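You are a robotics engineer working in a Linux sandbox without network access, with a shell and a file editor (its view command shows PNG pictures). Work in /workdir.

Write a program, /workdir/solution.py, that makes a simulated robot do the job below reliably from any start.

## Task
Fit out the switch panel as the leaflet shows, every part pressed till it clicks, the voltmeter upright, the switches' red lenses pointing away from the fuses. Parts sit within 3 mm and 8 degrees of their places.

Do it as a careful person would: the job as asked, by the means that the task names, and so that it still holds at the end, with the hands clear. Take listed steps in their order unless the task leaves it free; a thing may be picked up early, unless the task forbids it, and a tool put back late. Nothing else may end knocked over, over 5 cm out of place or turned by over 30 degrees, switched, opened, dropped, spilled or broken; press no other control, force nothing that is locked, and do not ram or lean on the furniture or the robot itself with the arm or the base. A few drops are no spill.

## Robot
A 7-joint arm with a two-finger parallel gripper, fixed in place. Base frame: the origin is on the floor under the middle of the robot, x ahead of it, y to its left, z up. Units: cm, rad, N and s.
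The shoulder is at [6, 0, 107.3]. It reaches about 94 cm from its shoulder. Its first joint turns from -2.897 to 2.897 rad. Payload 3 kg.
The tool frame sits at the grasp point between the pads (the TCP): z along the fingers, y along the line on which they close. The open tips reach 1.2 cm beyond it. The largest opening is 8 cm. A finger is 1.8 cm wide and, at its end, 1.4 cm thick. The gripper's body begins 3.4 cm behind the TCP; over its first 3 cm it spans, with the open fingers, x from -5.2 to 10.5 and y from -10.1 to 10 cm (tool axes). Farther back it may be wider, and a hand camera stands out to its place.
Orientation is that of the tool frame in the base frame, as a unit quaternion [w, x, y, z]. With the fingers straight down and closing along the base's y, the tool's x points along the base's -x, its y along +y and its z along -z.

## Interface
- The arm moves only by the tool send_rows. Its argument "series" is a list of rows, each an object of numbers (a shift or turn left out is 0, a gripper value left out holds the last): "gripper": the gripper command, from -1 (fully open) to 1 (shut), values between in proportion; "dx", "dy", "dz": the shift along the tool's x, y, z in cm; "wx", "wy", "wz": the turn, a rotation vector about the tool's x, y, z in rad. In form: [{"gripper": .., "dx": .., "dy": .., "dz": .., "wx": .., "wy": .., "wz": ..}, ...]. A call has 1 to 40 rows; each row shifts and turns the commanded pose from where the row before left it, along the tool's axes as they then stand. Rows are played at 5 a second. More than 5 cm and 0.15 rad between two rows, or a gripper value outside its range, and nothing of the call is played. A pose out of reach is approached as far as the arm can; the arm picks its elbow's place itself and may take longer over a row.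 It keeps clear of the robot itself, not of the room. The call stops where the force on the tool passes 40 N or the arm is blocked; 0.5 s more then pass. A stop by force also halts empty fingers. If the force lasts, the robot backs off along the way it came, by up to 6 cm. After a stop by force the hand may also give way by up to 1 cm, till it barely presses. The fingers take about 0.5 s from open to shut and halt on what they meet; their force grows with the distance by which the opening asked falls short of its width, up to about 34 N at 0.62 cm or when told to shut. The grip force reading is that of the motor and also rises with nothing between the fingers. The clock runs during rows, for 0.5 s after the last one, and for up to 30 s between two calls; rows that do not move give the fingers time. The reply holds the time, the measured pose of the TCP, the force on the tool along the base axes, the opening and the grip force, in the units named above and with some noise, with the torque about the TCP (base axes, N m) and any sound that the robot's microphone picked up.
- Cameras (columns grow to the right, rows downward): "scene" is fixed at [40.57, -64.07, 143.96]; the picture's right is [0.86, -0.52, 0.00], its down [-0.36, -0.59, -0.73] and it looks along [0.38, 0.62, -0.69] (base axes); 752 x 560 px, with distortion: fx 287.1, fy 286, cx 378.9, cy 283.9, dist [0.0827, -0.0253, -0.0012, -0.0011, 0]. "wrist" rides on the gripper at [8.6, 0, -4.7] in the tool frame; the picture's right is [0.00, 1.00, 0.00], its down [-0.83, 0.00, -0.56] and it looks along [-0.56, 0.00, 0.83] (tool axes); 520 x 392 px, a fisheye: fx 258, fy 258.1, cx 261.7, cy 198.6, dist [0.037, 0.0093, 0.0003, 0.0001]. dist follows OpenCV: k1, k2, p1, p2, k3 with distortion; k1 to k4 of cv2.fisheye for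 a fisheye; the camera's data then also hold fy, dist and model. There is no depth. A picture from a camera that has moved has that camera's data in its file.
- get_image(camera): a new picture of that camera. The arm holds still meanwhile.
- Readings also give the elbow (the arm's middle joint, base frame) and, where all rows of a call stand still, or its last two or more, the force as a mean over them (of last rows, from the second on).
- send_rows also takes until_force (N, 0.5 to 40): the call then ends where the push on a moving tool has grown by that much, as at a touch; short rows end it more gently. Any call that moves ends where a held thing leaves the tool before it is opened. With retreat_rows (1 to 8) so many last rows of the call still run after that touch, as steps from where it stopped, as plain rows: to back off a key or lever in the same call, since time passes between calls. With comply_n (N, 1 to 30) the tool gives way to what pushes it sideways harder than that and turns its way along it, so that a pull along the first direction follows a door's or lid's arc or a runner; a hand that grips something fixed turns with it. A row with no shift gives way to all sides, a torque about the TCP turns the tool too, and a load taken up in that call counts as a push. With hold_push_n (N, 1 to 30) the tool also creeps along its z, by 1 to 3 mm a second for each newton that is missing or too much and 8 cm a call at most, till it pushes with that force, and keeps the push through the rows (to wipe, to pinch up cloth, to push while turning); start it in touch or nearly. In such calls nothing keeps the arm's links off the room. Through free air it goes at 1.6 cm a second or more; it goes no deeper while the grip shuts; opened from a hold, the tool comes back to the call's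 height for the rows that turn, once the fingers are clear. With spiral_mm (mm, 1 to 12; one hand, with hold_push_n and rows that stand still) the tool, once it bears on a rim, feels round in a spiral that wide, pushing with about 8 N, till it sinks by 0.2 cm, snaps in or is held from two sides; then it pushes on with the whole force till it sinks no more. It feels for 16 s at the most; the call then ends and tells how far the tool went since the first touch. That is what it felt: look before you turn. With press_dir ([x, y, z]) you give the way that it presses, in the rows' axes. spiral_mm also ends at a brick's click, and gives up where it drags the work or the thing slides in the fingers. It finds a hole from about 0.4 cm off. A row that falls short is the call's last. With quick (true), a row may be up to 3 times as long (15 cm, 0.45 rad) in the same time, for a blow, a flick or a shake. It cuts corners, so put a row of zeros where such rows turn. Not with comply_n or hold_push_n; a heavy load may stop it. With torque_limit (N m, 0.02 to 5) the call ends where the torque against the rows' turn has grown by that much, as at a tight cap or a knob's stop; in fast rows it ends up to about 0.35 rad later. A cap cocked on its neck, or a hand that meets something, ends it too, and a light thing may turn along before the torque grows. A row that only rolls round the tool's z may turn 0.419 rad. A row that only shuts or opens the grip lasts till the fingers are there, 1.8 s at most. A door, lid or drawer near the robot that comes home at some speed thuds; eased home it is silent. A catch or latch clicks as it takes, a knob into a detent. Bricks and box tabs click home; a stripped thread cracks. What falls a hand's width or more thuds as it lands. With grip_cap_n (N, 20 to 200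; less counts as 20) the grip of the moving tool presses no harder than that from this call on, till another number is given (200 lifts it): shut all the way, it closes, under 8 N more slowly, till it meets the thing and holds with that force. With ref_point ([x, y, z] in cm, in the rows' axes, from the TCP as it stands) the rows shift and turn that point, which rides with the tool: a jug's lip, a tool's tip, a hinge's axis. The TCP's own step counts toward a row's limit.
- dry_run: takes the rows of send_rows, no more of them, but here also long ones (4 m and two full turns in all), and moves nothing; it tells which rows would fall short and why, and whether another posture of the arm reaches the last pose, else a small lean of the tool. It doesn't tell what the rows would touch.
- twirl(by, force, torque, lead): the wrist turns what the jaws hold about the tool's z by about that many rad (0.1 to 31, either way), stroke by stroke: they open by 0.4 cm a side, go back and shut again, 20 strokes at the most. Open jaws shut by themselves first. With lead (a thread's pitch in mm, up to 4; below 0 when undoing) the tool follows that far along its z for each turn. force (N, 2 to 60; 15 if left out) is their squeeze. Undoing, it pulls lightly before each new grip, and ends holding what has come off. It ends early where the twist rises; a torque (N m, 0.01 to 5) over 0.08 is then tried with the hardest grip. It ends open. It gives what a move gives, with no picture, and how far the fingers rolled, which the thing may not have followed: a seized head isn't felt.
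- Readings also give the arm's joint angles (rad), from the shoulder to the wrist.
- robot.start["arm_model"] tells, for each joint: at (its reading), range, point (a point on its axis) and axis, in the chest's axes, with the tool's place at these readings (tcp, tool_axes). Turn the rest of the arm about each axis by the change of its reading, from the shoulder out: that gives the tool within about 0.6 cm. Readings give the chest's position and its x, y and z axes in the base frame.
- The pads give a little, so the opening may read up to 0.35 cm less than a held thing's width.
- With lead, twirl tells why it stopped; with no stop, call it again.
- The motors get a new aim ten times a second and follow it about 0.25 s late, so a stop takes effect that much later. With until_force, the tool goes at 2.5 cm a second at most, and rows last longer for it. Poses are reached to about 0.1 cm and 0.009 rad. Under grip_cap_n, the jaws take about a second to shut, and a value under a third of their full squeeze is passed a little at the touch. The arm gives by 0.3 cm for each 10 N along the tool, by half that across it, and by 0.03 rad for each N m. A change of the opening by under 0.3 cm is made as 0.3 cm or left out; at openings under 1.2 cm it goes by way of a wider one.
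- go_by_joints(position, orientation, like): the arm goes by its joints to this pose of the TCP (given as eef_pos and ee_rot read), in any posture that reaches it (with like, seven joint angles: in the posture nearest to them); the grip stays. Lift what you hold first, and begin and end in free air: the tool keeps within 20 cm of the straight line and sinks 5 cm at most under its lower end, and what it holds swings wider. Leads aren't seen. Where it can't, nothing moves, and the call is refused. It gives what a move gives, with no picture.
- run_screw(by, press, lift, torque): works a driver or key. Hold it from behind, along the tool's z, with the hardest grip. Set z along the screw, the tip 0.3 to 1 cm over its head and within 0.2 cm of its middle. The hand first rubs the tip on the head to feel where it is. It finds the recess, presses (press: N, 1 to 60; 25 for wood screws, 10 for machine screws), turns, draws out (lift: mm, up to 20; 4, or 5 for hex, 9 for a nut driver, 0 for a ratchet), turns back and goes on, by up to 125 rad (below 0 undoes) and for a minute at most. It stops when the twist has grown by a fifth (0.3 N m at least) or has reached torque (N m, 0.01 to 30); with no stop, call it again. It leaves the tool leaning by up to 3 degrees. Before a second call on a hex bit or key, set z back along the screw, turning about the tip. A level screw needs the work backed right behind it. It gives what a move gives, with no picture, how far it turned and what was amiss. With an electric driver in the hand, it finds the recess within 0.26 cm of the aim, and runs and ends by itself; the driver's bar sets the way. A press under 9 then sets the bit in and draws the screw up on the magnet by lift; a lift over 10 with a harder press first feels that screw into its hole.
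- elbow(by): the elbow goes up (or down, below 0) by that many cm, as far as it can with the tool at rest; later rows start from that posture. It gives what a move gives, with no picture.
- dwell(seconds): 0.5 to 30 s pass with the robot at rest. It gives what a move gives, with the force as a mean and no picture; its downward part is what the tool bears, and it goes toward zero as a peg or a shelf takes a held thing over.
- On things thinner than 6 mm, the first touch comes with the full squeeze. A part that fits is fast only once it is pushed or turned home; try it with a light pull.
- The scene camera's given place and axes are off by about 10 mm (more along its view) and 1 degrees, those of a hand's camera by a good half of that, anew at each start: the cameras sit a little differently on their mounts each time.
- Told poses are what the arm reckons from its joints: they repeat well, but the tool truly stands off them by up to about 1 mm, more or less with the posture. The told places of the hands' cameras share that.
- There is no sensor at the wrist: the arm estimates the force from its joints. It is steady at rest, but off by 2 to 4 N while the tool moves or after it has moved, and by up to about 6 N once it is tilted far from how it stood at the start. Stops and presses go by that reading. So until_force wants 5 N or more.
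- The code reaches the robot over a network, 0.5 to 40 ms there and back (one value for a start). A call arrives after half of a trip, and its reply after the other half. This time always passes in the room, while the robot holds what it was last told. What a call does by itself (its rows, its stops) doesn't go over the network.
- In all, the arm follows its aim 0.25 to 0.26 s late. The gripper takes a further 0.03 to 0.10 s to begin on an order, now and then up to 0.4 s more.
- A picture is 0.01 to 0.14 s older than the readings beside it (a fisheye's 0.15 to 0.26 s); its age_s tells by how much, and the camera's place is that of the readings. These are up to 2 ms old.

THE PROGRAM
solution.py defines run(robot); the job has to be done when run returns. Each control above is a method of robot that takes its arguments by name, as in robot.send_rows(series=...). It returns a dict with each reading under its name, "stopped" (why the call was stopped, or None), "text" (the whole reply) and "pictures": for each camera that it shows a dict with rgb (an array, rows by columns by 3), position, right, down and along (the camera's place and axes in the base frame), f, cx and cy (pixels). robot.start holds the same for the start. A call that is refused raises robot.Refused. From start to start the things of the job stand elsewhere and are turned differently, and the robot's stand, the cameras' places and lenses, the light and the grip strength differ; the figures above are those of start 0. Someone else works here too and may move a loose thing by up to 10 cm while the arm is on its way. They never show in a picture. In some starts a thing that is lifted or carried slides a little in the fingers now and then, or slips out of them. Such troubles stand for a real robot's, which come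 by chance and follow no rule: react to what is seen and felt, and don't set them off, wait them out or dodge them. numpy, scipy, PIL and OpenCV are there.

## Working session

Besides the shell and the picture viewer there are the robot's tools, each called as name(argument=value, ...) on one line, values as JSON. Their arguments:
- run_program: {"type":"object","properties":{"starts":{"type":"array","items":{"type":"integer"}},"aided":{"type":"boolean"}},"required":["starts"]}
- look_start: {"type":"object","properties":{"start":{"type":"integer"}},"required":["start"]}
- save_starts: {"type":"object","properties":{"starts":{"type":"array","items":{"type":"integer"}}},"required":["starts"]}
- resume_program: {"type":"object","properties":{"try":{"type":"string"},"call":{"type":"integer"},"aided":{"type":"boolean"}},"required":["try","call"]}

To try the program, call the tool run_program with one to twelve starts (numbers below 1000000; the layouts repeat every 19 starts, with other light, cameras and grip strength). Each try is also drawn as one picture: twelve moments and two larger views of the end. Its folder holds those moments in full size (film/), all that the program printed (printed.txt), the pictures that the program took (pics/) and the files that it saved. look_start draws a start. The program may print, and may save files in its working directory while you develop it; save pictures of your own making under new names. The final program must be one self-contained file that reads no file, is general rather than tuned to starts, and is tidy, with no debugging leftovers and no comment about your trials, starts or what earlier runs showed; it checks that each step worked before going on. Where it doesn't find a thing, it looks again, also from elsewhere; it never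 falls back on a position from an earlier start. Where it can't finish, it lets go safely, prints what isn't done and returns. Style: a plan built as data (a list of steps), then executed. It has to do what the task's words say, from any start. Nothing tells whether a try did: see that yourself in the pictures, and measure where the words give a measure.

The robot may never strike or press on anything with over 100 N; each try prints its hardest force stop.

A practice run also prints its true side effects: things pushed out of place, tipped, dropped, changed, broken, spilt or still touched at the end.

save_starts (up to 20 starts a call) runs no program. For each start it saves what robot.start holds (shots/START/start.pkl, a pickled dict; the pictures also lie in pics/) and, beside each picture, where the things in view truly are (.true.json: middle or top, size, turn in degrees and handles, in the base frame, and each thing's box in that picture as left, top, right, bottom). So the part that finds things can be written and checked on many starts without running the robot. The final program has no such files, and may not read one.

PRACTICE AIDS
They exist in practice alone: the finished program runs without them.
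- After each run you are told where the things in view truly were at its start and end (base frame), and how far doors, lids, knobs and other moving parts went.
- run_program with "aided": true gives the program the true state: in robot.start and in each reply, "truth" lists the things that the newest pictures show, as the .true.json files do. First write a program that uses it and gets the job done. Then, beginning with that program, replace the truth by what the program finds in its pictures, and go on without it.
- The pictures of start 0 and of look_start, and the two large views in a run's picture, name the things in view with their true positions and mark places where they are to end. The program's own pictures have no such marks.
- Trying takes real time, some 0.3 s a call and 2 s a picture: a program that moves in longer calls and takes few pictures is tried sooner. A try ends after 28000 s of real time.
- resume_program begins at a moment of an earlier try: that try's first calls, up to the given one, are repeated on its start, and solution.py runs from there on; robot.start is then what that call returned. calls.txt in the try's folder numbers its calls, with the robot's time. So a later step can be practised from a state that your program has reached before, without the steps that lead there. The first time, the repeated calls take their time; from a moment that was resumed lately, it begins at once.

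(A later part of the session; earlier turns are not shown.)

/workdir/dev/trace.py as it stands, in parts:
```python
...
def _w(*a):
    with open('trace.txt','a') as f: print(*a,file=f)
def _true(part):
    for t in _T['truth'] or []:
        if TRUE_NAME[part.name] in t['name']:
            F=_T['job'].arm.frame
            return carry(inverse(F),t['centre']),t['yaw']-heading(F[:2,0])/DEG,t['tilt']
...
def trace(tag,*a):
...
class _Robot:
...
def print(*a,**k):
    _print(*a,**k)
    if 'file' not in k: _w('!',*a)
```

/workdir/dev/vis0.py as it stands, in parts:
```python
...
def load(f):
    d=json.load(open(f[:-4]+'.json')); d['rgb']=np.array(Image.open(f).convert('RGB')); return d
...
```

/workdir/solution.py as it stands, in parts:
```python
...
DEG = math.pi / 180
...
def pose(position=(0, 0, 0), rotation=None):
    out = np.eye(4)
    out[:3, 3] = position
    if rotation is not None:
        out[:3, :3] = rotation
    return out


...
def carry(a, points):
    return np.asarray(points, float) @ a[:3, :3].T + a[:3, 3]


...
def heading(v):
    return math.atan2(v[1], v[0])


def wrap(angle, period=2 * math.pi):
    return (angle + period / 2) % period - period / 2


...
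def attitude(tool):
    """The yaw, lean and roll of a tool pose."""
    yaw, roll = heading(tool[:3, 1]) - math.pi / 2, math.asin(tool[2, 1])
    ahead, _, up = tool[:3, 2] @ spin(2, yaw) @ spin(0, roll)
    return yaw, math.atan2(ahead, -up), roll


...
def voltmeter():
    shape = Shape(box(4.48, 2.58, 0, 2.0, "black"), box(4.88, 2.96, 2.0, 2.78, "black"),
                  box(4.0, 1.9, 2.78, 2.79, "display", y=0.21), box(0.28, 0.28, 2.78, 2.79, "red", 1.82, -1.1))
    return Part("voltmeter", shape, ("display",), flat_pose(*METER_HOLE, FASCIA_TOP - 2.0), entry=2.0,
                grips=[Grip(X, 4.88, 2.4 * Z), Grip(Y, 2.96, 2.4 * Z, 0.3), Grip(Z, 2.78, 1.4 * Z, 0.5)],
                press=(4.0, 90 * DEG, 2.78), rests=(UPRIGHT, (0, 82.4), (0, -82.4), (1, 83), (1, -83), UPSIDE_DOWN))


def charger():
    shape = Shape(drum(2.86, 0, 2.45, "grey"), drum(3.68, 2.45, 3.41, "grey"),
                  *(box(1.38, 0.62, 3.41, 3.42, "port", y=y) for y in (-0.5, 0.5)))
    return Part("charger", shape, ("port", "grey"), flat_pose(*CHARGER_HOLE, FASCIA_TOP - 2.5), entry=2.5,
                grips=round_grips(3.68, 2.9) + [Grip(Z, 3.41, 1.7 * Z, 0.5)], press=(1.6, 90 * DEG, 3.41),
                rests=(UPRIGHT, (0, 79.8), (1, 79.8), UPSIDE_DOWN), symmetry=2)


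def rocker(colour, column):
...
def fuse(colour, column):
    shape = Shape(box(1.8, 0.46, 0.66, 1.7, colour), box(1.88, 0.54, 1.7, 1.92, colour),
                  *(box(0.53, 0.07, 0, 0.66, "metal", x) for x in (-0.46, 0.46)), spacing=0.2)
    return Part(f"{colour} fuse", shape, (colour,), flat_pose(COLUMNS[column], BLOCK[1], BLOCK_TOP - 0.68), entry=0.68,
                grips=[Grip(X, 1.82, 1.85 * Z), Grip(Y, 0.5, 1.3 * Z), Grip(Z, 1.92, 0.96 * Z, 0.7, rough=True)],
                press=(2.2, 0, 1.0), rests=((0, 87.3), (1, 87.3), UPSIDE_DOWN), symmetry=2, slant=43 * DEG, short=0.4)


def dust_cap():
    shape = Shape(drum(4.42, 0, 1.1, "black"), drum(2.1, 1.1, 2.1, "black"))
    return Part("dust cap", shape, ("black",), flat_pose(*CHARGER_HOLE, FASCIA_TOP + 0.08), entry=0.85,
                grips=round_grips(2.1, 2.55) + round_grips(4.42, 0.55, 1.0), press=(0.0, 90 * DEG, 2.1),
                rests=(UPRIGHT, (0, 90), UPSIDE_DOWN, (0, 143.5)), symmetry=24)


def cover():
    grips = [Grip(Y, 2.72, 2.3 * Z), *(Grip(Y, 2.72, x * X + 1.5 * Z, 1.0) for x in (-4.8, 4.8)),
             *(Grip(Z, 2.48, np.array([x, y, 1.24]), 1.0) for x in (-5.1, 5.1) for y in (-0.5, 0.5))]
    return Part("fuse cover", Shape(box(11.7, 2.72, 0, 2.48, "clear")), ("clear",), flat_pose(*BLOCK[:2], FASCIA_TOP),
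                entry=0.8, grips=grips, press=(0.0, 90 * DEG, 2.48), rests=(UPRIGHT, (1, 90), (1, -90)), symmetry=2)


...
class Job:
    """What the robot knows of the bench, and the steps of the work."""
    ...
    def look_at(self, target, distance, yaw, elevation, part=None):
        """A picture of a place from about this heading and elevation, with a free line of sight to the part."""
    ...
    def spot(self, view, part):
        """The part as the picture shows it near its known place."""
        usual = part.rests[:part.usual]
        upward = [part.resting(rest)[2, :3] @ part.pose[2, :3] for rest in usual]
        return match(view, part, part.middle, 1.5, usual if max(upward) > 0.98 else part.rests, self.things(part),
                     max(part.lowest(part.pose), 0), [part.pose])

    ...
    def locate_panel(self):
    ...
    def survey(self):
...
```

```bash
cd /workdir; sed -n '/^class Sighting/,$p' src/d_find.py; cat dev/lib.py
```

```text
class Sighting:
    pose: np.ndarray
    support: float      # the evidence summed over the part's area
    colour: float       # the mean evidence for its telling paint
    edges: float        # the share of its edges that are found
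    exposed: float      # the share of it that is in view

    @property
    def merit(self):
        return min(self.colour, 0.7) + self.edges + 0.3 * self.exposed

    @property
    def credible(self):
        return self.colour > max(0.05, 0.7 - self.edges) and self.edges > 0.35 and self.exposed > 0.5

    @property
    def sharp(self):
        return self.credible and self.edges > 0.6 and self.exposed > 0.75


def window(view, part, middle, margin, step):
    """A level grid around a place that takes in the part as the camera sees it."""
    half = part.shape.radius * min(norm(view.eye - middle) / max(view.eye[2] - middle[2], 0.1), 2.5)
    count = math.ceil(half / step) + math.ceil(margin / step)
    return level_grid(middle[:2] - count * step, middle[:2] + count * step, middle[2], step)


def judge(view, part, at, others, edges):
    """How well the picture bears out the part at a pose."""
    step = max(0.1, part.shape.radius / 30)
    grid = window(view, part, carry(at, part.shape.middle), 0, step)
    depth, paint = first_hit([(part.shape, at)], view.eye, unit(grid - view.eye))
    inside, paints = np.isfinite(depth), np.unique(part.shape.paints)
    gain, open_to_view = evidence(view, grid[inside][None], paints, others, 1.0)
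    gain = gain[0, np.arange(inside.sum()), np.searchsorted(paints, paint[inside])]
    marks = [gain[(paint[inside] == PAINT[mark]) & open_to_view[0]] for mark in part.marks]
    colour = max((mark.mean() - 0.15 * rank for rank, mark in enumerate(marks) if len(mark) > 10), default=gain.mean() - 0.3)
    return Sighting(at, gain.sum() * step ** 2, colour, edges, open_to_view.mean())


def refine(view, part, at, others):
    """The pose of a resting part, shifted and turned to fit the edges in the picture; shadows may have misled it."""
    middle, best = carry(at, part.shape.middle), None
    for x, y in np.array([(0, 0), (1, 0), (-1, 0), (0, 1), (0, -1)]) * 0.25 * min(part.shape.radius, 3):
        def arrange(numbers):
            return shifted(turned_about(at, middle, spin(2, numbers[2])), (x + numbers[0], y + numbers[1], 0))

        numbers, share = fit_edges([view], part.shape, others, arrange, (0.6, 0.6, 0.3), (7, 4, 2.5, 2) if best else (4, 2.5, 2))
        if best is None or share > best[0] + 0.05:
            best = share, arrange(numbers)
        if best[0] > 0.75:
            break
    return judge(view, part, best[1], others, best[0])


def match_outline(view, part, place, margin, others, floor, step, yaws):
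    """Score and pose of the best match of a clear box, which shows only as slight, sharp steps in brightness."""
    size, reach = part.shape.high - part.shape.low, math.ceil(part.shape.radius / step)
    around = level_grid([-reach * step] * 2, [reach * step] * 2, 0, step)
    span, smooth, slopes = margin + reach * step, cv2.GaussianBlur(view.rgb, (0, 0), 1.0), []
    for height in (floor, floor + size[2]):
        grid = level_grid(place[:2] - span, place[:2] + span, height, step)
        pixels, rays = view.pixels(grid), unit(grid - view.eye)
        look = look_of(cv2.remap(smooth, np.float32(pixels), None, cv2.INTER_LINEAR))
        behind = view.eye + (grid - view.eye) * view.eye[2] / (view.eye[2] - height)
        plain = view.covers(pixels) & (first_hit(others + view.hand, view.eye, rays)[1] == PAINT["bench"])
        plain &= (behind[..., 1] > BENCH_FRONT) & (abs(behind[..., 0] - BENCH_SEAM) > 0.4)
        plain &= (abs(look - on_map(bench_look(view)[0], grid)) < (1.15, 0.235, 0.285)).all(-1)
        plain = cv2.erode(np.uint8(plain), None, iterations=round(0.25 / step))[..., None]
        slope = np.stack(np.gradient(cv2.GaussianBlur(look[..., 0], (0, 0), 0.08 / step), step)[::-1], -1)
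        slope = np.tanh(slope * 5) * plain
        slopes.append(np.tanh((slope - cv2.GaussianBlur(slope, (0, 0), 0.4 / step)) * 5) * plain)
    best = -math.inf, None
    for yaw in yaws:
        sides = []
        for quarter in range(4):
            axes = spin(2, yaw + quarter * math.pi / 2)
            (x, y, _), (depth, length) = np.moveaxis(around @ axes, -1, 0), np.roll(size[:2], quarter) / 2
            line = (1 - abs(x - depth) / step).clip(0) * (abs(y) < length - 0.1)
            foot, top = (cv2.filter2D(slope @ np.float32(-axes[:2, 0]), -1, line / line.sum()) for slope in slopes)
            faces_eye = (view.eye - grid) @ axes[:, 0] > depth
            outer, inner = np.where(faces_eye, foot, top), np.where(faces_eye, top, foot)
            sides.append((np.maximum(outer, -0.6 * outer * (quarter % 2 == 0)) + 0.3 * abs(inner)) / 1.3)
        score = (sum(sides) + 2 * np.minimum(sides[1], sides[3])) / 6
        score = (score - (score - np.maximum(sides[0], sides[2])).clip(0) * 0.8)[reach:-reach, reach:-reach]
        if score.max() > best[0]:
            x, y, _ = grid[reach:-reach, reach:-reach].reshape(-1, 3)[score.argmax()]
            best = score.max(), part.resting(UPRIGHT, x, y, yaw, floor)
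    return best


def match(view, part, place, margin, rests, others, floor=0.0, expected=()):
    """The best sighting of the part within the margin of a place, resting in one of these ways or as expected."""
    if part.faint(floor):
        _, at = match_outline(view, part, place, margin + 10, others, floor, 0.2, np.arange(0, 180, 4) * DEG)
        yaws = heading(at[:2, 0]) + np.linspace(-3, 3, 9) * DEG
        score, at = match_outline(view, part, at[:3, 3], 0.4, others, floor, 0.07, yaws)
        for known in expected:
            turn = spin(2, wrap(heading(at[:2, 0]) - heading(known[:2, 0]), math.pi))
            at = part.touching(turn @ known[:3, :3], *at[:2, 3], floor)
        return Sighting(at, score, score, score - 0.15, judge(view, part, at, others, 0).exposed)
    step = 0.11 if part.shape.radius < 2 else 0.2
    middle = carry(part.resting(rests[0], *place[:2], 0, floor), part.shape.middle)
    paints = np.unique(part.shape.paints)
    gain, _ = evidence(view, window(view, part, middle, margin, step), paints, others, 1.0)
    rays = unit(window(view, part, middle, 0, step) - view.eye)
    guesses = {}
    for rest in rests:
        for yaw in np.arange(0, 360 / (part.symmetry if rest == UPRIGHT else 1), 10) * DEG:
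            at = part.resting(rest, *place[:2], yaw, floor)
            depth, paint = first_hit([(part.shape, at)], view.eye, rays)
            pattern = (paint[..., None] == paints) & np.isfinite(depth)[..., None]
            scores = cv2.matchTemplate(gain, np.float32(pattern), cv2.TM_CCORR)
            _, score, _, corner = cv2.minMaxLoc(scores)
            guesses[rest, yaw] = score, shifted(at, (*(np.array(corner) - len(scores) // 2) * step, 0))
    chosen = []
    for rest, yaw in sorted(guesses, key=lambda key: -guesses[key][0]):
        distinct = all(rest != other or abs(wrap(yaw - other_yaw)) > 1 for other, other_yaw in chosen)
        if not chosen or distinct and len(chosen) < 3 and guesses[rest, yaw][0] > 0.7 * guesses[chosen[0]][0]:
            chosen.append((rest, yaw))
    sightings = [refine(view, part, at, others) for at in [*expected, *(guesses[key][1] for key in chosen)]]
    most = max(0.1, *(seen.support for seen in sightings))
    return max(sightings, key=lambda seen: seen.support / most + seen.edges)


def judge_all(views, part, at, others, spreads, reaches):
    """A sighting of the part in several pictures at once, shifted and turned within the spreads to fit their edges."""
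    def arrange(numbers):
        return shifted(turned_about(at, carry(at, part.shape.middle), Rotation.from_rotvec(numbers[3:]).as_matrix()), numbers[:3])

    numbers, share = fit_edges(views, part.shape, others, arrange, spreads, reaches)
    sightings = [judge(view, part, arrange(numbers), others, share) for view in views]
    return Sighting(arrange(numbers), *np.mean([(seen.support, seen.colour, share, seen.exposed) for seen in sightings], 0))


def match_in_space(views, part, place, others, floor):
    """The best sighting in two pictures from different sides, of a part that may also lean or stand in a hole."""
    guesses = [match(view, part, place, 2.0, part.rests, others, floor) for view in views]
    if part.faint(floor):
        return replace(max(guesses, key=lambda seen: seen.merit), edges=np.mean([seen.edges for seen in guesses]))
    resting = max((judge_all(views, part, seen.pose, others, (0.5, 0.5, 0.002, 0.002, 0.002, 0.3), (4, 2.5, 2))
                   for seen in guesses), key=lambda seen: seen.merit)
    if resting.edges > 0.7:
        return resting
    middles = [carry(seen.pose, part.shape.middle) for seen in guesses]
    across = [np.eye(3) - np.outer(*[unit(middle - view.eye)] * 2) for middle, view in zip(middles, views)]
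    crossing = np.linalg.lstsq(np.concatenate(across), np.concatenate([a @ b for a, b in zip(across, middles)]), rcond=None)[0]
    starts = [shifted(turned_about(seen.pose, middle, Rotation.from_rotvec(0.45 * tilt).as_matrix()), crossing - middle)
              for seen, middle in zip(guesses, middles) for tilt in (0 * X, X, -X, Y, -Y)]
    leaning = max((judge_all(views, part, at, others, (0.6, 0.6, 0.6, 0.4, 0.4, 0.4), (12, 9, 6, 4, 2.5, 2)) for at in starts),
                  key=lambda seen: seen.merit)
    return leaning if leaning.merit > resting.merit + 0.12 else resting


def find_hold(view, part, tool, hold, others):
    """The tool's pose in the frame of the part that it holds, which may have slid or swung between the pads."""
    def arrange(numbers):
        return tool @ pose((numbers[0], 0, numbers[1]), spin(1, numbers[2])) @ inverse(hold)

    numbers, share = fit_edges([view], part.shape, others, arrange, (0.3, 0.3, 0.1), (10, 7, 5, 3, 2, 2))
    return inverse(arrange(numbers)) @ tool, share


def likely_places(view, part, others, floor=0.0):
    """Spots of the part's telling paints in a picture, as (strength, place)."""
    def spots_of(image, radius):
        return (disc_mean(image, radius) - disc_mean(image, 3 * radius)).clip(0)

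    grid = MAP + (0, 0, floor + carry(part.resting(part.rests[0]), part.shape.middle)[2] * 1.4)
    paints = list(np.unique(part.shape.paints))
    gain = evidence(view, grid, paints, others, 1.0)[0].clip(0)
    telling = sum(spots_of(gain[..., paints.index(PAINT[mark])], MARK_RADIUS.get(mark, 0.5)) / (1 + 2 * rank)
                  for rank, mark in enumerate(part.marks))
    body = spots_of(gain.max(-1), min(0.55 * part.shape.radius, 2))
    spots = np.sqrt((telling + 0.1 * body) * body)
    spots *= (view.eye[2] / norm(grid - view.eye)).clip(0, 0.85)
    peaks = (spots == cv2.dilate(spots, np.ones((11, 11)))) & (spots > 0.06)
    return list(zip(spots[peaks], grid[peaks]))


def search(views, part, others, allowed, rests, floor=0.0):
    """Credible sightings of the part in the pictures, the best first; allowed tells where it may lie."""
    if part.faint(floor):
        found = [match(view, part, view.aim(floor), 4, rests, others, floor) for view in views]
    else:
        spots = [(strength, place, view) for view in views
                 for strength, place in likely_places(view, part, others, floor) if allowed(place)]
        tried, found = [], []
        for _, place, view in sorted(spots, key=lambda spot: -spot[0]):
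            if len(tried) >= 8 or len(tried) >= 3 and any(seen.credible for seen in found):
                break
            if sum(norm(place - other) < 3 for other in tried) < 2:
                tried.append(place)
                found.append(match(view, part, place, part.shape.radius * 0.8 + 0.3, rests, others, floor))
    found = [seen for seen in found if seen.credible and allowed(carry(seen.pose, part.shape.middle))]
    return sorted(found, key=lambda seen: -seen.merit)


def find_leaflet(views):
    """The pose of the leaflet, from the line where its white sheet meets the bench; None where it isn't seen."""
    paper, count = np.zeros((2,) + MAP.shape[:2], np.float32)
    for view in views:
        pixels = view.pixels(MAP)
        seen = view.covers(pixels) & np.isinf(first_hit(PANEL + view.hand, view.eye, unit(MAP - view.eye))[0])
        look = look_of(view.colours(pixels)) - bench_look(view)[1]
        paper += seen * np.tanh((look[..., 0] + 4 * look[..., 1].clip(-0.2, 0.15) - 0.6) * 3)
        count += seen
    paper /= np.maximum(count, 2)
    around = level_grid((-24, -24), (24, 24), 0, MAP_STEP)
    best = 0.3, None
    for yaw in np.arange(-30, 31, 2) * DEG:
        x, y, _ = np.moveaxis(around @ spin(2, yaw), -1, 0)
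        sheet, before = (abs(x) < 21) & (y > 0) & (y < 1.5), (abs(x) < 21) & (y < 0) & (y > -1.5)
        beside = (abs(abs(x) - 22.3) < 1) & (abs(y - 0.5) < 1)
        pattern = sheet / sheet.sum() - 0.8 * before / before.sum() - 0.2 * beside / beside.sum()
        score = cv2.filter2D(paper, -1, pattern / 2, borderType=cv2.BORDER_CONSTANT) * (MAP[..., 1] > 7) * (abs(MAP[..., 0]) < 30)
        if score.max() > best[0]:
            best = score.max(), flat_pose(*MAP.reshape(-1, 3)[score.argmax()], yaw)
    return best[1]
import glob,json,pickle,time,os,sys
from PIL import Image
for _f in sorted(glob.glob('/workdir/src/[a-z]_*.py')): exec(compile(open(_f).read(),_f,'exec'))
np.set_printoptions(precision=3,suppress=True,linewidth=170)
def loadpic(f):
    d=json.load(open(f[:-4]+'.json')); d['rgb']=np.array(Image.open(f).convert('RGB')); return d
def show(ims,cols,out='/tmp/m.png'):
    h=max(i.shape[0] for i in ims);w=max(i.shape[1] for i in ims)
    W=np.zeros((h*((len(ims)+cols-1)//cols),w*min(cols,len(ims)),3),np.uint8)
    for k,i in enumerate(ims): W[h*(k//cols):h*(k//cols)+i.shape[0],w*(k%cols):w*(k%cols)+i.shape[1]]=i
    Image.fromarray(W).save(out)
def gam(im,g=0.7): return (255*(np.clip(im,0,255)/255.)**g).astype(np.uint8)
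def label(im,t,y=12):
    im=np.ascontiguousarray(im); cv2.putText(im,t,(2,y),0,0.42,(255,255,0),1); return im
def overlay(v,pts,centre=None,half=60,scale=3,cols=None):
    q=v.pixels(pts)
    c=np.round(q.mean(0) if centre is None else centre).astype(int)
    M=np.array([[scale,0,(half-c[0])*scale],[0,scale,(half-c[1])*scale]],float)
    im=gam(cv2.warpAffine(v.rgb,M,(int(2*half*scale),int(2*half*scale)),flags=cv2.INTER_CUBIC))
    for k,p in enumerate(q@M[:,:2].T+M[:,2]): cv2.circle(im,(int(round(p[0])),int(round(p[1]))),1,(255,0,255) if cols is None else cols[k],-1)
    return np.ascontiguousarray(im[::-1,::-1])
def dataset(s):
    d=glob.glob(f'/workdir/runs/01[456]_start{s}')[0]
    log=pickle.load(open(d+'/log.pkl','rb'))
    for e,f in zip(log,sorted(glob.glob(d+'/pics/*wrist.png'))[1:]): e['file']=f
    return log
def dview(e,F,M=np.eye(4)):
    v=View(loadpic(e['file'])); v.pose=inverse(F)@v.told@M
    v.hand=[(finger_shape(round(e['opening'],1)),inverse(F)@e['measured'])]; return v
TRUE_NAME={'voltmeter':'voltmeter','charger':'charger','yellow switch':'yellow rocker','green switch':'green rocker','white switch':'white rocker','orange fuse':'orange blade','red fuse':'red blade','blue fuse':'blue blade','dust cap':'dust cap','fuse cover':'fuse cover'}
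def allparts(): return [voltmeter(),charger(),rocker('yellow',0),rocker('green',1),rocker('white',2),fuse('orange',0),fuse('red',1),fuse('blue',2),dust_cap(),cover()]
def truth_of(part,truth,F):
    for t in truth or []:
        if TRUE_NAME[part.name] in t['name']: return carry(inverse(F),t['centre']),t['yaw']*DEG-heading(F[:2,0]),t['tilt']
def cal(): return pickle.load(open('/workdir/dev/cal.pkl','rb'))
def runlog(run):
    d=glob.glob(f'/workdir/runs/{run}*')[0]
    log=pickle.load(open(d+'/log.pkl','rb'))
    files=sorted(glob.glob(d+'/pics/*.png'),key=lambda f:int(os.path.basename(f).split('_')[0]))
    files=files[len(files)-len(log):]
    for e,f in zip(log,files): e['file']=f
    return [None]+log
def rview(e):
    v=View(loadpic(e['file'])); v.pose=inverse(e['frame'])@v.told@e['offset']
    v.tool=inverse(e['frame'])@e['measured']; v.hand=[(finger_shape(round(e['opening'],1)),v.tool)]; return v
def rparts(e):
    P={p.name:p for p in allparts()}
    for n,p in P.items(): p.pose=e['poses'][n]
    return P
def rthings(e,name=None): return PANEL+[(LEAFLET,e['leaflet'])]+[(p.shape,p.pose) for n,p in rparts(e).items() if n!=name and p.pose is not None]
def visible(v,shape,at,others=()):
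    pts=carry(at,shape.points); d,_=first_hit([(shape,at),*others,*v.hand],v.eye,unit(pts-v.eye)); return pts[d>norm(pts-v.eye)-0.08]
```

```bash
cd /workdir; cat src/[a-z]_*.py dev/trace.py > solution.py; cat >> solution.py <<'E'

def run(robot):
    parts = [charger(), voltmeter(), rocker("white", 2), rocker("green", 1), rocker("yellow", 0),
             fuse("blue", 2), fuse("red", 1), fuse("orange", 0), dust_cap(), cover()]
    job = Job(_Robot(robot), parts)
    job.locate_panel(); job.survey(); part = parts[-1]
    yaw = heading(part.pose[:2, 0])
    for turn, dist, el in ((0, 11, 60), (90, 16, 75), (90, 13, 85), (90, 15, 55), (180, 11, 60), (270, 16, 75), (270, 13, 85), (270, 15, 55)):
        v = job.look_at(part.middle, dist, yaw + turn * DEG, el * DEG, part)
        seen = job.spot(v, part); t = _true(part)
        if t is not None: _w('=', turn, dist, el, round(wrap(attitude(job.arm.tool)[0] - yaw) / DEG), f"{seen.edges:.2f}", (t[0] - carry(seen.pose, part.shape.middle)) @ part.pose[:3, :3])
E
python -c "import solution"
```

```text
(no output)
```

run_program(starts=[20007,20000,20001,20002,20003,20004,20005,20006,20008,20009,20010,20011], aided=true)

```text
start 20007: the program ran to its end; ended at 112 s after 79 calls; force stops 0; side effects: none; picture: runs/056_start20007/film.png
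truly, at the start (base frame, cm): battery voltmeter middle [59.3, 11.9, 75.4], turned 42.0 degrees; round charger middle [82.1, -19.3, 75.7], turned 61.0 degrees; yellow rocker switch middle [55.4, -27.6, 75.2], turned 167.0 degrees; green rocker switch middle [73.7, -24.6, 75.2], turned -94.0 degrees; white rocker switch middle [73.5, -35.3, 75.2], turned -147.0 degrees; orange blade fuse middle [86.4, -27.3, 74.3], turned -141.0 degrees; red blade fuse middle [68.2, 16.6, 74.3], turned 170.0 degrees; blue blade fuse middle [68.2, -25.1, 74.3], turned 25.0 degrees; clear fuse cover middle [57.2, -14.4, 75.2], turned -46.0 degrees; black dust cap middle [84.1, -9.1, 75.0], turned 6.0 degrees; swivel spout middle [58.7, 27.5, 79.3], turned -90.0 degrees; switch panel fascia middle [72.0, -8.0, 78.2], turned -90.0 degrees
truly, at the end (base frame, cm): battery voltmeter middle [59.3, 11.9, 75.4], turned 42.0 degrees; round charger middle [82.1, -19.3, 75.7], turned 61.0 degrees; yellow rocker switch middle [55.4, -27.6, 75.2], turned 167.0 degrees; green rocker switch middle [73.7, -24.6, 75.2], turned -94.0 degrees; white rocker switch middle [73.5, -35.3, 75.2], turned -147.0 degrees; orange blade fuse middle [86.4, -27.3, 74.3], turned -141.0 degrees; blue blade fuse middle [68.2, -25.1, 74.3], turned 25.0 degrees; clear fuse cover middle [57.2, -14.4, 75.2], turned -46.0 degrees; black dust cap middle [84.1, -9.1, 75.0], turned 6.0 degrees; switch panel fascia middle [72.0, -8.0, 78.2], turned -90.0 degrees; walnut wedge middle [70.7, -47.5, 75.1], turned 0.0 degrees; walnut wedge middle [79.7, -47.5, 75.1], turned 0.0 degrees; black divider middle [75.0, -53.5, 77.6], turned 0.0 degrees; leaflet middle [101.5, -12.9, 87.3], turned -92.0 degrees

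start 20000: the program ran to its end; ended at 116 s after 78 calls; force stops 0; side effects: none; picture: runs/056_start20000/film.png
truly, at the start (base frame, cm): battery voltmeter middle [34.5, 60.2, 75.4], turned -23.0 degrees; round charger middle [28.2, 67.6, 75.7], turned 106.0 degrees; yellow rocker switch middle [41.6, 19.9, 75.2], turned -109.0 degrees; green rocker switch middle [58.1, 45.7, 75.2], turned 133.0 degrees; white rocker switch middle [58.0, 26.0, 75.2], turned -128.0 degrees; orange blade fuse middle [55.5, 17.5, 74.3], turned -170.0 degrees; red blade fuse middle [25.8, 35.5, 74.3], turned 77.0 degrees; blue blade fuse middle [38.4, 67.7, 74.3], turned 148.0 degrees; clear fuse cover middle [44.7, 24.8, 75.2], turned -39.0 degrees; black dust cap middle [30.8, 30.6, 75.0], turned 2.0 degrees; switch panel fascia middle [46.0, 41.7, 78.2], turned -45.0 degrees; leaflet middle [58.8, 66.9, 87.3], turned -48.0 degrees
truly, at the end (base frame, cm): battery voltmeter middle [34.5, 60.2, 75.4], turned -23.0 degrees; round charger middle [28.2, 67.6, 75.7], turned 106.0 degrees; yellow rocker switch middle [41.6, 19.9, 75.2], turned -109.0 degrees; green rocker switch middle [58.1, 45.7, 75.2], turned 133.0 degrees; white rocker switch middle [58.0, 26.0, 75.2], turned -128.0 degrees; orange blade fuse middle [55.5, 17.5, 74.3], turned -170.0 degrees; red blade fuse middle [25.8, 35.5, 74.3], turned 77.0 degrees; blue blade fuse middle [38.4, 67.7, 74.3], turned 148.0 degrees; clear fuse cover middle [44.7, 24.8, 75.2], turned -39.0 degrees; black dust cap middle [30.8, 30.6, 75.0], turned 2.0 degrees; switch panel fascia middle [46.0, 41.7, 78.2], turned -45.0 degrees; walnut wedge middle [73.0, 12.9, 75.1], turned 45.0 degrees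; walnut wedge middle [79.3, 19.2, 75.1], turned 45.0 degrees; black divider middle [80.3, 11.7, 77.6], turned 45.0 degrees; birch side panel middle [84.1, 7.8, 79.5], turned 45.0 degrees; leaflet middle [58.8, 66.9, 87.3], turned -48.0 degrees

start 20001: the program ran to its end; ended at 116 s after 78 calls; force stops 0; side effects: none; picture: runs/056_start20001/film.png
truly, at the start (base frame, cm): battery voltmeter middle [41.4, 26.6, 75.4], turned -57.0 degrees; round charger middle [30.0, 41.7, 75.7], turned -177.0 degrees; yellow rocker switch middle [71.7, 23.2, 75.2], turned 107.0 degrees; green rocker switch middle [53.6, 26.3, 75.2], turned -98.0 degrees; white rocker switch middle [80.9, 33.6, 75.2], turned 137.0 degrees; orange blade fuse middle [37.0, 46.2, 74.3], turned -112.0 degrees; red blade fuse middle [36.0, 33.1, 74.3], turned -82.0 degrees; blue blade fuse middle [68.7, 41.8, 74.3], turned -81.0 degrees; clear fuse cover middle [58.9, 14.8, 75.2], turned -70.0 degrees; black dust cap middle [30.3, 58.6, 75.0], turned -64.0 degrees
truly, at the end (base frame, cm): battery voltmeter middle [41.4, 26.6, 75.4], turned -57.0 degrees; round charger middle [30.0, 41.7, 75.7], turned -177.0 degrees; yellow rocker switch middle [71.7, 23.2, 75.2], turned 107.0 degrees; green rocker switch middle [53.6, 26.3, 75.2], turned -98.0 degrees; white rocker switch middle [80.9, 33.6, 75.2], turned 137.0 degrees; orange blade fuse middle [37.0, 46.2, 74.3], turned -112.0 degrees; red blade fuse middle [36.0, 33.1, 74.3], turned -82.0 degrees; blue blade fuse middle [68.7, 41.8, 74.3], turned -81.0 degrees; clear fuse cover middle [58.9, 14.8, 75.2], turned -70.0 degrees; black dust cap middle [30.3, 58.6, 75.0], turned -64.0 degrees; switch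 panel fascia middle [56.6, 38.2, 78.2], turned -45.0 degrees; walnut wedge middle [83.6, 9.4, 75.1], turned 45.0 degrees; walnut wedge middle [89.9, 15.7, 75.1], turned 45.0 degrees; black divider middle [90.9, 8.2, 77.6], turned 45.0 degrees; birch side panel middle [94.8, 4.3, 79.5], turned 45.0 degrees; birch side panel middle [98.6, 0.4, 79.5], turned 45.0 degrees

start 20002: the program ran to its end; ended at 109 s after 78 calls; force stops 0; side effects: none; picture: runs/056_start20002/film.png
truly, at the start (base frame, cm): battery voltmeter middle [2.2, 57.6, 75.4], turned 12.0 degrees; round charger middle [-7.6, 58.5, 75.7], turned -8.0 degrees; yellow rocker switch middle [49.6, 58.4, 75.2], turned 100.0 degrees; green rocker switch middle [41.9, 53.8, 75.2], turned -24.0 degrees; white rocker switch middle [40.8, 46.4, 75.2], turned -4.0 degrees; orange blade fuse middle [33.3, 43.7, 74.3], turned 134.0 degrees; red blade fuse middle [11.8, 42.4, 74.3], turned 128.0 degrees; blue blade fuse middle [16.0, 72.8, 74.3], turned 95.0 degrees; clear fuse cover middle [25.8, 72.6, 75.2], turned 15.0 degrees; black dust cap middle [1.3, 49.1, 75.0], turned -151.0 degrees; switch panel fascia middle [23.0, 62.0, 78.2], turned 0.0 degrees
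truly, at the end (base frame, cm): battery voltmeter middle [2.2, 57.6, 75.4], turned 12.0 degrees; round charger middle [-7.6, 58.5, 75.7], turned -8.0 degrees; yellow rocker switch middle [49.6, 58.4, 75.2], turned 100.0 degrees; green rocker switch middle [41.9, 53.8, 75.2], turned -24.0 degrees; white rocker switch middle [40.8, 46.4, 75.2], turned -4.0 degrees; orange blade fuse middle [33.3, 43.7, 74.3], turned 134.0 degrees; red blade fuse middle [11.8, 42.4, 74.3], turned 128.0 degrees; blue blade fuse middle [16.0, 72.8, 74.3], turned 95.0 degrees; clear fuse cover middle [25.8, 72.6, 75.2], turned 15.0 degrees; black dust cap middle [1.3, 49.1, 75.0], turned -151.0 degrees; switch panel fascia middle [23.0, 62.0, 78.2], turned 0.0 degrees; leaflet middle [13.3, 90.0, 87.3], turned 3.0 degrees; walnut wedge middle [62.5, 69.7, 75.1], turned 90.0 degrees; walnut wedge middle [62.5, 60.7, 75.1], turned 90.0 degrees; black divider middle [68.5, 65.0, 77.6], turned 90.0 degrees

start 20003: the program ran to its end; ended at 106 s after 78 calls; force stops 0; side effects: none; picture: runs/056_start20003/film.png
truly, at the start (base frame, cm): battery voltmeter middle [82.7, 9.0, 75.4], turned 34.0 degrees; round charger middle [65.9, 12.7, 75.7], turned 36.0 degrees; yellow rocker switch middle [84.7, -29.2, 75.2], turned 27.0 degrees; green rocker switch middle [53.4, -11.4, 75.2], turned -153.0 degrees; white rocker switch middle [61.0, -35.5, 75.2], turned -148.0 degrees; orange blade fuse middle [71.4, -34.8, 74.3], turned 55.0 degrees; red blade fuse middle [82.4, -22.4, 74.3], turned 131.0 degrees; blue blade fuse middle [53.7, 2.6, 74.3], turned 149.0 degrees; clear fuse cover middle [61.0, -18.0, 75.2], turned -87.0 degrees; black dust cap middle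 [57.0, 12.4, 75.0], turned -106.0 degrees; switch panel fascia middle [72.0, -8.0, 78.2], turned -90.0 degrees; swivel spout middle [58.7, 27.5, 79.3], turned -90.0 degrees
truly, at the end (base frame, cm): yellow rocker switch middle [84.7, -29.2, 75.2], turned 27.0 degrees; green rocker switch middle [53.4, -11.4, 75.2], turned -153.0 degrees; white rocker switch middle [61.0, -35.5, 75.2], turned -148.0 degrees; orange blade fuse middle [71.4, -34.8, 74.3], turned 55.0 degrees; red blade fuse middle [82.4, -22.4, 74.3], turned 131.0 degrees; blue blade fuse middle [53.7, 2.6, 74.3], turned 149.0 degrees; clear fuse cover middle [61.0, -18.0, 75.2], turned -87.0 degrees; black dust cap middle [57.0, 12.4, 75.0], turned -106.0 degrees; switch panel fascia middle [72.0, -8.0, 78.2], turned -90.0 degrees; walnut wedge middle [70.7, -47.5, 75.1], turned 0.0 degrees; walnut wedge middle [79.7, -47.5, 75.1], turned 0.0 degrees; black divider middle [75.0, -53.5, 77.6], turned 0.0 degrees; leaflet middle [102.2, -5.5, 87.3], turned -93.0 degrees; birch side panel middle [75.0, -59.0, 79.5], turned 0.0 degrees

start 20004: the program ran to its end; ended at 110 s after 78 calls; force stops 0; side effects: none; picture: runs/056_start20004/film.png
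truly, at the start (base frame, cm): battery voltmeter middle [29.0, 45.3, 75.4], turned -59.0 degrees; round charger middle [34.1, 64.8, 75.7], turned -126.0 degrees; yellow rocker switch middle [54.0, 20.5, 75.2], turned 6.0 degrees; green rocker switch middle [60.1, 34.1, 75.2], turned -166.0 degrees; white rocker switch middle [71.9, 53.2, 75.2], turned -13.0 degrees; orange blade fuse middle [19.1, 50.4, 74.3], turned 124.0 degrees; red blade fuse middle [32.9, 28.7, 74.3], turned 56.0 degrees; blue blade fuse middle [26.6, 56.3, 74.3], turned 32.0 degrees; clear fuse cover middle [41.2, 29.9, 75.2], turned 134.0 degrees; black dust cap middle [22.7, 72.1, 75.0], turned -92.0 degrees; walnut wedge middle [69.4, 16.4, 75.1], turned 45.0 degrees; black divider middle [76.7, 15.2, 77.6], turned 45.0 degrees
truly, at the end (base frame, cm): battery voltmeter middle [29.0, 45.3, 75.4], turned -59.0 degrees; round charger middle [34.1, 64.8, 75.7], turned -126.0 degrees; yellow rocker switch middle [54.0, 20.5, 75.2], turned 6.0 degrees; green rocker switch middle [60.1, 34.1, 75.2], turned -166.0 degrees; white rocker switch middle [71.9, 53.2, 75.2], turned -13.0 degrees; orange blade fuse middle [19.1, 50.4, 74.3], turned 124.0 degrees; red blade fuse middle [32.9, 28.7, 74.3], turned 56.0 degrees; blue blade fuse middle [26.6, 56.3, 74.3], turned 32.0 degrees; clear fuse cover middle [41.2, 29.9, 75.2], turned 134.0 degrees; black dust cap middle [22.7, 72.1, 75.0], turned -92.0 degrees; switch panel fascia middle [42.4, 45.3, 78.2], turned -45.0 degrees; walnut wedge middle [75.8, 22.8, 75.1], turned 45.0 degrees; black divider middle [76.7, 15.2, 77.6], turned 45.0 degrees; leaflet middle [52.0, 71.8, 87.3], turned -51.0 degrees; birch side panel middle [80.6, 11.3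, 79.5], turned 45.0 degrees

start 20005: the program ran to its end; ended at 112 s after 78 calls; force stops 0; side effects: none; picture: runs/056_start20005/film.png
truly, at the start (base frame, cm): battery voltmeter middle [28.8, 56.3, 75.4], turned 1.0 degrees; round charger middle [36.4, 25.2, 75.7], turned 73.0 degrees; yellow rocker switch middle [69.2, 35.7, 75.2], turned -128.0 degrees; green rocker switch middle [76.5, 28.1, 75.2], turned 47.0 degrees; white rocker switch middle [49.5, 15.4, 75.2], turned -26.0 degrees; orange blade fuse middle [20.4, 46.4, 74.3], turned 111.0 degrees; red blade fuse middle [43.9, 21.2, 74.3], turned -43.0 degrees; blue blade fuse middle [45.3, 26.0, 74.3], turned 74.0 degrees; clear fuse cover middle [64.7, 16.5, 75.2], turned -97.0 degrees; black dust cap middle [27.4, 44.1, 75.0], turned 92.0 degrees; swivel spout middle [15.0, 53.9, 79.3], turned -45.0 degrees; switch panel fascia middle [49.5, 38.2, 78.2], turned -45.0 degrees; red inlet valve middle [12.7, 59.4, 76.0], turned -45.0 degrees; black riser middle [19.8, 67.9, 76.6], turned -45.0 degrees; yellow outlet valve middle [9.2, 62.9, 76.0], turned -45.0 degrees
truly, at the end (base frame, cm): battery voltmeter middle [28.8, 56.3, 75.4], turned 1.0 degrees; round charger middle [36.4, 25.2, 75.7], turned 73.0 degrees; yellow rocker switch middle [69.2, 35.7, 75.2], turned -128.0 degrees; green rocker switch middle [76.5, 28.1, 75.2], turned 47.0 degrees; white rocker switch middle [49.5, 15.4, 75.2], turned -26.0 degrees; orange blade fuse middle [20.4, 46.4, 74.3], turned 111.0 degrees; red blade fuse middle [43.9, 21.2, 74.3], turned -43.0 degrees; blue blade fuse middle [45.3, 26.0, 74.3], turned 74.0 degrees; clear fuse cover middle [64.7, 16.5, 75.2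], turned -97.0 degrees; black dust cap middle [27.4, 44.1, 75.0], turned 92.0 degrees; walnut wedge middle [76.5, 9.3, 75.1], turned 45.0 degrees; walnut wedge middle [82.9, 15.7, 75.1], turned 45.0 degrees; black divider middle [83.8, 8.1, 77.6], turned 45.0 degrees; birch side panel middle [87.7, 4.2, 79.5], turned 45.0 degrees; switch panel fascia middle [49.5, 38.2, 78.2], turned -45.0 degrees; birch side panel middle [91.6, 0.4, 79.5], turned 45.0 degrees

start 20006: the program ran to its end; ended at 116 s after 78 calls; force stops 0; side effects: none; picture: runs/056_start20006/film.png
truly, at the start (base frame, cm): battery voltmeter middle [37.7, 59.6, 75.4], turned 41.0 degrees; round charger middle [61.8, 50.8, 75.7], turned -73.0 degrees; yellow rocker switch middle [48.1, 27.1, 75.2], turned -9.0 degrees; green rocker switch middle [61.6, 16.7, 75.2], turned 63.0 degrees; white rocker switch middle [56.6, 21.5, 75.2], turned 150.0 degrees; orange blade fuse middle [71.7, 42.7, 74.3], turned -143.0 degrees; red blade fuse middle [52.6, 62.2, 74.3], turned -72.0 degrees; blue blade fuse middle [27.3, 41.3, 74.3], turned -73.0 degrees; clear fuse cover middle [66.8, 29.7, 75.2], turned 41.0 degrees; black dust cap middle [36.7, 31.0, 75.0], turned 122.0 degrees; swivel spout middle [18.5, 57.4, 79.3], turned -45.0 degrees; red inlet valve middle [16.2, 62.9, 76.0], turned -45.0 degrees; yellow outlet valve middle [12.7, 66.5, 76.0], turned -45.0 degrees; black riser middle [23.3, 71.4, 76.6], turned -45.0 degrees
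truly, at the end (base frame, cm): battery voltmeter middle [37.7, 59.6, 75.4], turned 41.0 degrees; round charger middle [61.8, 50.8, 75.7], turned -73.0 degrees; yellow rocker switch middle [48.1, 27.1, 75.2], turned -9.0 degrees; green rocker switch middle [61.6, 16.7, 75.2], turned 63.0 degrees; white rocker switch middle [56.6, 21.5, 75.2], turned 150.0 degrees; orange blade fuse middle [71.7, 42.7, 74.3], turned -143.0 degrees; red blade fuse middle [52.6, 62.2, 74.3], turned -72.0 degrees; blue blade fuse middle [27.3, 41.3, 74.3], turned -73.0 degrees; clear fuse cover middle [66.8, 29.7, 75.2], turned 41.0 degrees; black dust cap middle [36.7, 31.0, 75.0], turned 122.0 degrees; switch panel fascia middle [53.0, 41.7, 78.2], turned -45.0 degrees; walnut wedge middle [80.0, 12.9, 75.1], turned 45.0 degrees; walnut wedge middle [86.4, 19.3, 75.1], turned 45.0 degrees; black divider middle [87.3, 11.7, 77.6], turned 45.0 degrees; leaflet middle [72.0, 61.5, 87.3], turned -43.0 degrees; birch side panel middle [91.2, 7.8, 79.5], turned 45.0 degrees

start 20008: the program ran to its end; ended at 113 s after 78 calls; force stops 0; side effects: none; picture: runs/056_start20008/film.png
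truly, at the start (base frame, cm): battery voltmeter middle [29.6, 34.7, 75.4], turned 74.0 degrees; round charger middle [56.1, 48.0, 75.7], turned -14.0 degrees; yellow rocker switch middle [73.0, 19.9, 75.2], turned -106.0 degrees; green rocker switch middle [81.9, 21.4, 75.2], turned -144.0 degrees; white rocker switch middle [66.7, 3.2, 75.2], turned -65.0 degrees; orange blade fuse middle [49.0, 48.7, 74.3], turned -101.0 degrees; red blade fuse middle [43.3, 49.8, 74.3], turned -114.0 degrees; blue blade fuse middle [68.5, 37.7, 74.3], turned 144.0 degrees; clear fuse cover middle [56.2, 14.1, 75.2], turned -41.0 degrees; black dust cap middle [34.9, 46.1, 75.0], turned 25.0 degrees
truly, at the end (base frame, cm): battery voltmeter middle [29.6, 34.7, 75.4], turned 74.0 degrees; round charger middle [56.1, 48.0, 75.7], turned -14.0 degrees; yellow rocker switch middle [73.0, 19.9, 75.2], turned -106.0 degrees; green rocker switch middle [81.9, 21.4, 75.2], turned -144.0 degrees; white rocker switch middle [66.7, 3.2, 75.2], turned -65.0 degrees; orange blade fuse middle [49.0, 48.7, 74.3], turned -101.0 degrees; red blade fuse middle [43.3, 49.8, 74.3], turned -114.0 degrees; blue blade fuse middle [68.5, 37.7, 74.3], turned 144.0 degrees; clear fuse cover middle [56.2, 14.1, 75.2], turned -41.0 degrees; black dust cap middle [34.9, 46.1, 75.0], turned 25.0 degrees; switch panel fascia middle [56.6, 31.1, 78.2], turned -45.0 degrees; walnut wedge middle [83.6, 2.3, 75.1], turned 45.0 degrees; walnut wedge middle [89.9, 8.6, 75.1], turned 45.0 degrees; black divider middle [90.9, 1.1, 77.6], turned 45.0 degrees; leaflet middle [74.7, 52.9, 87.3], turned -38.0 degrees; birch side panel middle [94.8, -2.8, 79.5], turned 45.0 degrees

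start 20009: the program ran to its end; ended at 113 s after 79 calls; force stops 0; side effects: none; picture: runs/056_start20009/film.png
truly, at the start (base frame, cm): battery voltmeter middle [68.3, 25.1, 75.4], turned -53.0 degrees; round charger middle [85.2, 3.8, 75.7], turned 140.0 degrees; yellow rocker switch middle [72.3, -25.1, 75.2], turned 103.0 degrees; green rocker switch middle [54.1, -0.7, 75.2], turned -86.0 degrees; white rocker switch middle [56.2, -22.6, 75.2], turned 30.0 degrees; orange blade fuse middle [83.8, -5.1, 74.3], turned 149.0 degrees; red blade fuse middle [70.6, 13.1, 74.3], turned -59.0 degrees; blue blade fuse middle [84.1, -18.5, 74.3], turned -93.0 degrees; clear fuse cover middle [57.5, -16.0, 75.2], turned 3.0 degrees; black dust cap middle [80.2, 16.9, 75.0], turned -153.0 degrees; swivel spout middle [58.7, 32.5, 79.3], turned -90.0 degrees; red inlet valve middle [61.0, 38.0, 76.0], turned -90.0 degrees; yellow outlet valve middle [61.0, 43.0, 76.0], turned -90.0 degrees
truly, at the end (base frame, cm): battery voltmeter middle [68.3, 25.1, 75.4], turned -53.0 degrees; round charger middle [85.2, 3.8, 75.7], turned 140.0 degrees; yellow rocker switch middle [72.3, -25.1, 75.2], turned 103.0 degrees; green rocker switch middle [54.1, -0.7, 75.2], turned -86.0 degrees; white rocker switch middle [56.2, -22.6, 75.2], turned 30.0 degrees; orange blade fuse middle [83.8, -5.1, 74.3], turned 149.0 degrees; red blade fuse middle [70.6, 13.1, 74.3], turned -59.0 degrees; blue blade fuse middle [84.1, -18.5, 74.3], turned -93.0 degrees; clear fuse cover middle [57.5, -16.0, 75.2], turned 3.0 degrees; black dust cap middle [80.2, 16.9, 75.0], turned -153.0 degrees; switch panel fascia middle [72.0, -3.0, 78.2], turned -90.0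 degrees; walnut wedge middle [70.7, -42.5, 75.1], turned 0.0 degrees; walnut wedge middle [79.7, -42.5, 75.1], turned 0.0 degrees; black divider middle [75.0, -48.5, 77.6], turned 0.0 degrees; birch side panel middle [75.0, -54.0, 79.5], turned 0.0 degrees

start 20010: the program ran to its end; ended at 106 s after 78 calls; force stops 0; side effects: none; picture: runs/056_start20010/film.png
truly, at the start (base frame, cm): battery voltmeter middle [84.5, 13.4, 75.4], turned -137.0 degrees; round charger middle [89.5, 20.2, 75.7], turned 96.0 degrees; yellow rocker switch middle [59.9, -22.7, 75.2], turned -16.0 degrees; green rocker switch middle [77.6, -18.0, 75.2], turned -90.0 degrees; white rocker switch middle [72.3, -26.3, 75.2], turned -17.0 degrees; orange blade fuse middle [60.8, 20.1, 74.3], turned -39.0 degrees; red blade fuse middle [52.4, 13.8, 74.3], turned 70.0 degrees; blue blade fuse middle [83.0, -11.6, 74.3], turned -83.0 degrees; clear fuse cover middle [58.3, -10.2, 75.2], turned 107.0 degrees; black dust cap middle [69.9, 16.4, 75.0], turned 92.0 degrees; switch panel fascia middle [72.0, -3.0, 78.2], turned -90.0 degrees
truly, at the end (base frame, cm): battery voltmeter middle [84.5, 13.4, 75.4], turned -137.0 degrees; round charger middle [89.5, 20.2, 75.7], turned 96.0 degrees; yellow rocker switch middle [59.9, -22.7, 75.2], turned -16.0 degrees; green rocker switch middle [77.6, -18.0, 75.2], turned -90.0 degrees; white rocker switch middle [72.3, -26.3, 75.2], turned -17.0 degrees; red blade fuse middle [52.4, 13.8, 74.3], turned 70.0 degrees; blue blade fuse middle [83.0, -11.6, 74.3], turned -83.0 degrees; clear fuse cover middle [58.3, -10.2, 75.2], turned 107.0 degrees; switch panel fascia middle [72.0, -3.0, 78.2], turned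 -90.0 degrees; walnut wedge middle [70.7, -42.5, 75.1], turned 0.0 degrees; walnut wedge middle [79.7, -42.5, 75.1], turned 0.0 degrees; black divider middle [75.0, -48.5, 77.6], turned 0.0 degrees; leaflet middle [101.5, -8.7, 87.3], turned -86.0 degrees

start 20011: the program ran to its end; ended at 115 s after 79 calls; force stops 0; side effects: none; picture: runs/056_start20011/film.png
truly, at the start (base frame, cm): battery voltmeter middle [30.3, 72.7, 75.4], turned -41.0 degrees; round charger middle [8.1, 68.6, 75.7], turned 113.0 degrees; yellow rocker switch middle [43.7, 37.4, 75.2], turned -92.0 degrees; green rocker switch middle [26.1, 38.5, 75.2], turned 122.0 degrees; white rocker switch middle [39.3, 62.1, 75.3], turned 78.0 degrees; orange blade fuse middle [35.2, 31.1, 74.3], turned 43.0 degrees; red blade fuse middle [24.3, 43.7, 74.3], turned 152.0 degrees; blue blade fuse middle [19.1, 69.3, 74.3], turned -144.0 degrees; clear fuse cover middle [50.6, 60.4, 75.2], turned 42.0 degrees; black dust cap middle [14.7, 47.1, 75.0], turned -172.0 degrees; switch panel fascia middle [31.8, 55.9, 78.2], turned -45.0 degrees; swivel spout middle [-2.7, 71.6, 79.3], turned -45.0 degrees
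truly, at the end (base frame, cm): battery voltmeter middle [30.3, 72.7, 75.4], turned -41.0 degrees; round charger middle [8.1, 68.6, 75.7], turned 113.0 degrees; yellow rocker switch middle [43.7, 37.4, 75.2], turned -92.0 degrees; green rocker switch middle [26.1, 38.5, 75.2], turned 122.0 degrees; white rocker switch middle [39.3, 62.1, 75.3], turned 78.0 degrees; orange blade fuse middle [35.2, 31.1, 74.3], turned 43.0 degrees; blue blade fuse middle [19.1, 69.3, 74.3], turned -144.0 degrees; clear fuse cover middle [50.6, 60.4, 75.2], turned 42.0 degrees; black dust cap middle [14.7, 47.1, 75.0], turned -172.0 degrees; switch panel fascia middle [31.8, 55.9, 78.2], turned -45.0 degrees; leaflet middle [40.7, 85.2, 87.3], turned -44.0 degrees; walnut wedge middle [65.2, 33.4, 75.1], turned 45.0 degrees; walnut wedge middle [58.8, 27.0, 75.1], turned 45.0 degrees; black divider middle [66.1, 25.8, 77.6], turned 45.0 degrees; birch side panel middle [70.0, 21.9, 79.5], turned 45.0 degrees
```

```bash
cd /workdir; python - <<'E'
import glob,re
for d in sorted(glob.glob('runs/056_*')):
    out=[]
    for l in open(d+'/trace.txt'):
        if l.startswith('='):
            a=l.replace('[',' ').replace(']',' ').split()
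            out.append(f"{int(a[4]):4d}:{a[5]} {float(a[6]):5.2f}")
    print(d[-5:],' |'.join(out))
E
grep -h leaflet shots/*/pics/*.true.json | head -0; python - <<'E'
import json,glob
for f in glob.glob('/workdir/shots/%d/pics/*.true.json'%(20004%19)):
    t=json.load(open(f)); t=t if isinstance(t,list) else t.get('things',t)
    for x in t:
        if 'leaf' in str(x): print(f,x)
E
```

```text
20000  -20:0.59 -0.14 |  90:0.51  0.05 |  90:0.54 -0.01 |  90:0.44  0.05 | 180:0.69 -0.08 | -90:0.68 -0.07 | -90:0.71 -0.07 | -90:0.32 -1.17
20001    0:0.81 -0.01 |  90:0.83  0.14 |  90:0.83  0.14 |  90:0.31  0.24 | 180:0.49  0.89 | -90:0.80  0.20 | -90:0.83  0.20 | -90:0.62  0.17
20002    0:0.90 -0.07 |  90:0.76 -0.12 | 110:0.80 -0.04 |  90:0.77 -0.10 | 180:0.68 -0.07 |-110:0.71 -0.03 |-110:0.57 -0.00 |-110:0.46 -0.16
20003    0:0.72 -0.16 |  90:0.78 -0.16 |  90:0.75 -0.23 |  90:0.51 -0.16 | 180:0.75 -0.09 | -90:0.64 -0.16 | -90:0.64 -0.23 | -90:0.29 -0.19
20004    0:0.69 -0.09 |  90:0.78 -0.10 |  90:0.74 -0.03 |  90:0.72 -0.09 | 180:0.79 -0.09 | -90:0.72 -0.02 | -90:0.68 -0.09 | -90:0.69 -0.02
20005    0:1.10  0.08 |  90:1.08  0.12 |  90:1.05  0.07 |  90:1.04  0.16 |-160:0.52  0.15 | -90:0.86  0.05 | -90:0.92  0.15 | -90:0.71  0.11
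20006    0:0.84  0.09 |  90:0.78  0.03 |  90:0.77 -0.04 |  90:0.74  0.16 | 180:0.70 -0.04 | -90:0.80 -0.04 | -90:0.79  0.16 | -90:0.74  0.11
20007    0:0.97 -0.28 |  90:1.01 -0.03 |  90:0.99 -0.08 |  90:0.40 -0.04 |-180:0.45 -0.05 | -90:0.84 -0.05 | -90:0.86 -0.14 | -90:0.73 -0.09
20008  -20:0.36  0.07 |  90:0.81 -0.12 |  90:0.81 -0.12 |  90:0.70 -0.12 |-180:0.82 -0.12 |-110:0.67 -0.18 |-110:0.65 -0.11 | -90:0.43 -0.22
20009    0:0.60 -0.06 |  90:0.67  0.05 |  90:0.64  0.26 |  90:0.63  0.19 | 180:0.42 -0.01 | -90:0.66  0.05 | -90:0.71 -0.07 | -90:0.65 -0.08
20010    0:0.86 -0.22 |  90:0.84 -0.05 |  90:0.88 -0.05 |  90:0.55 -0.16 |-180:0.49 -0.00 |-110:0.73 -0.01 |-110:0.68 -0.12 | -90:0.30 -0.11
20011   20:0.75 -0.06 |  90:0.66  0.13 |  90:0.49 -0.20 |  90:0.70  0.06 |-180:0.51 -0.06 | -90:0.47 -0.06 | -90:0.51  0.14 | -90:0.45  0.22
```

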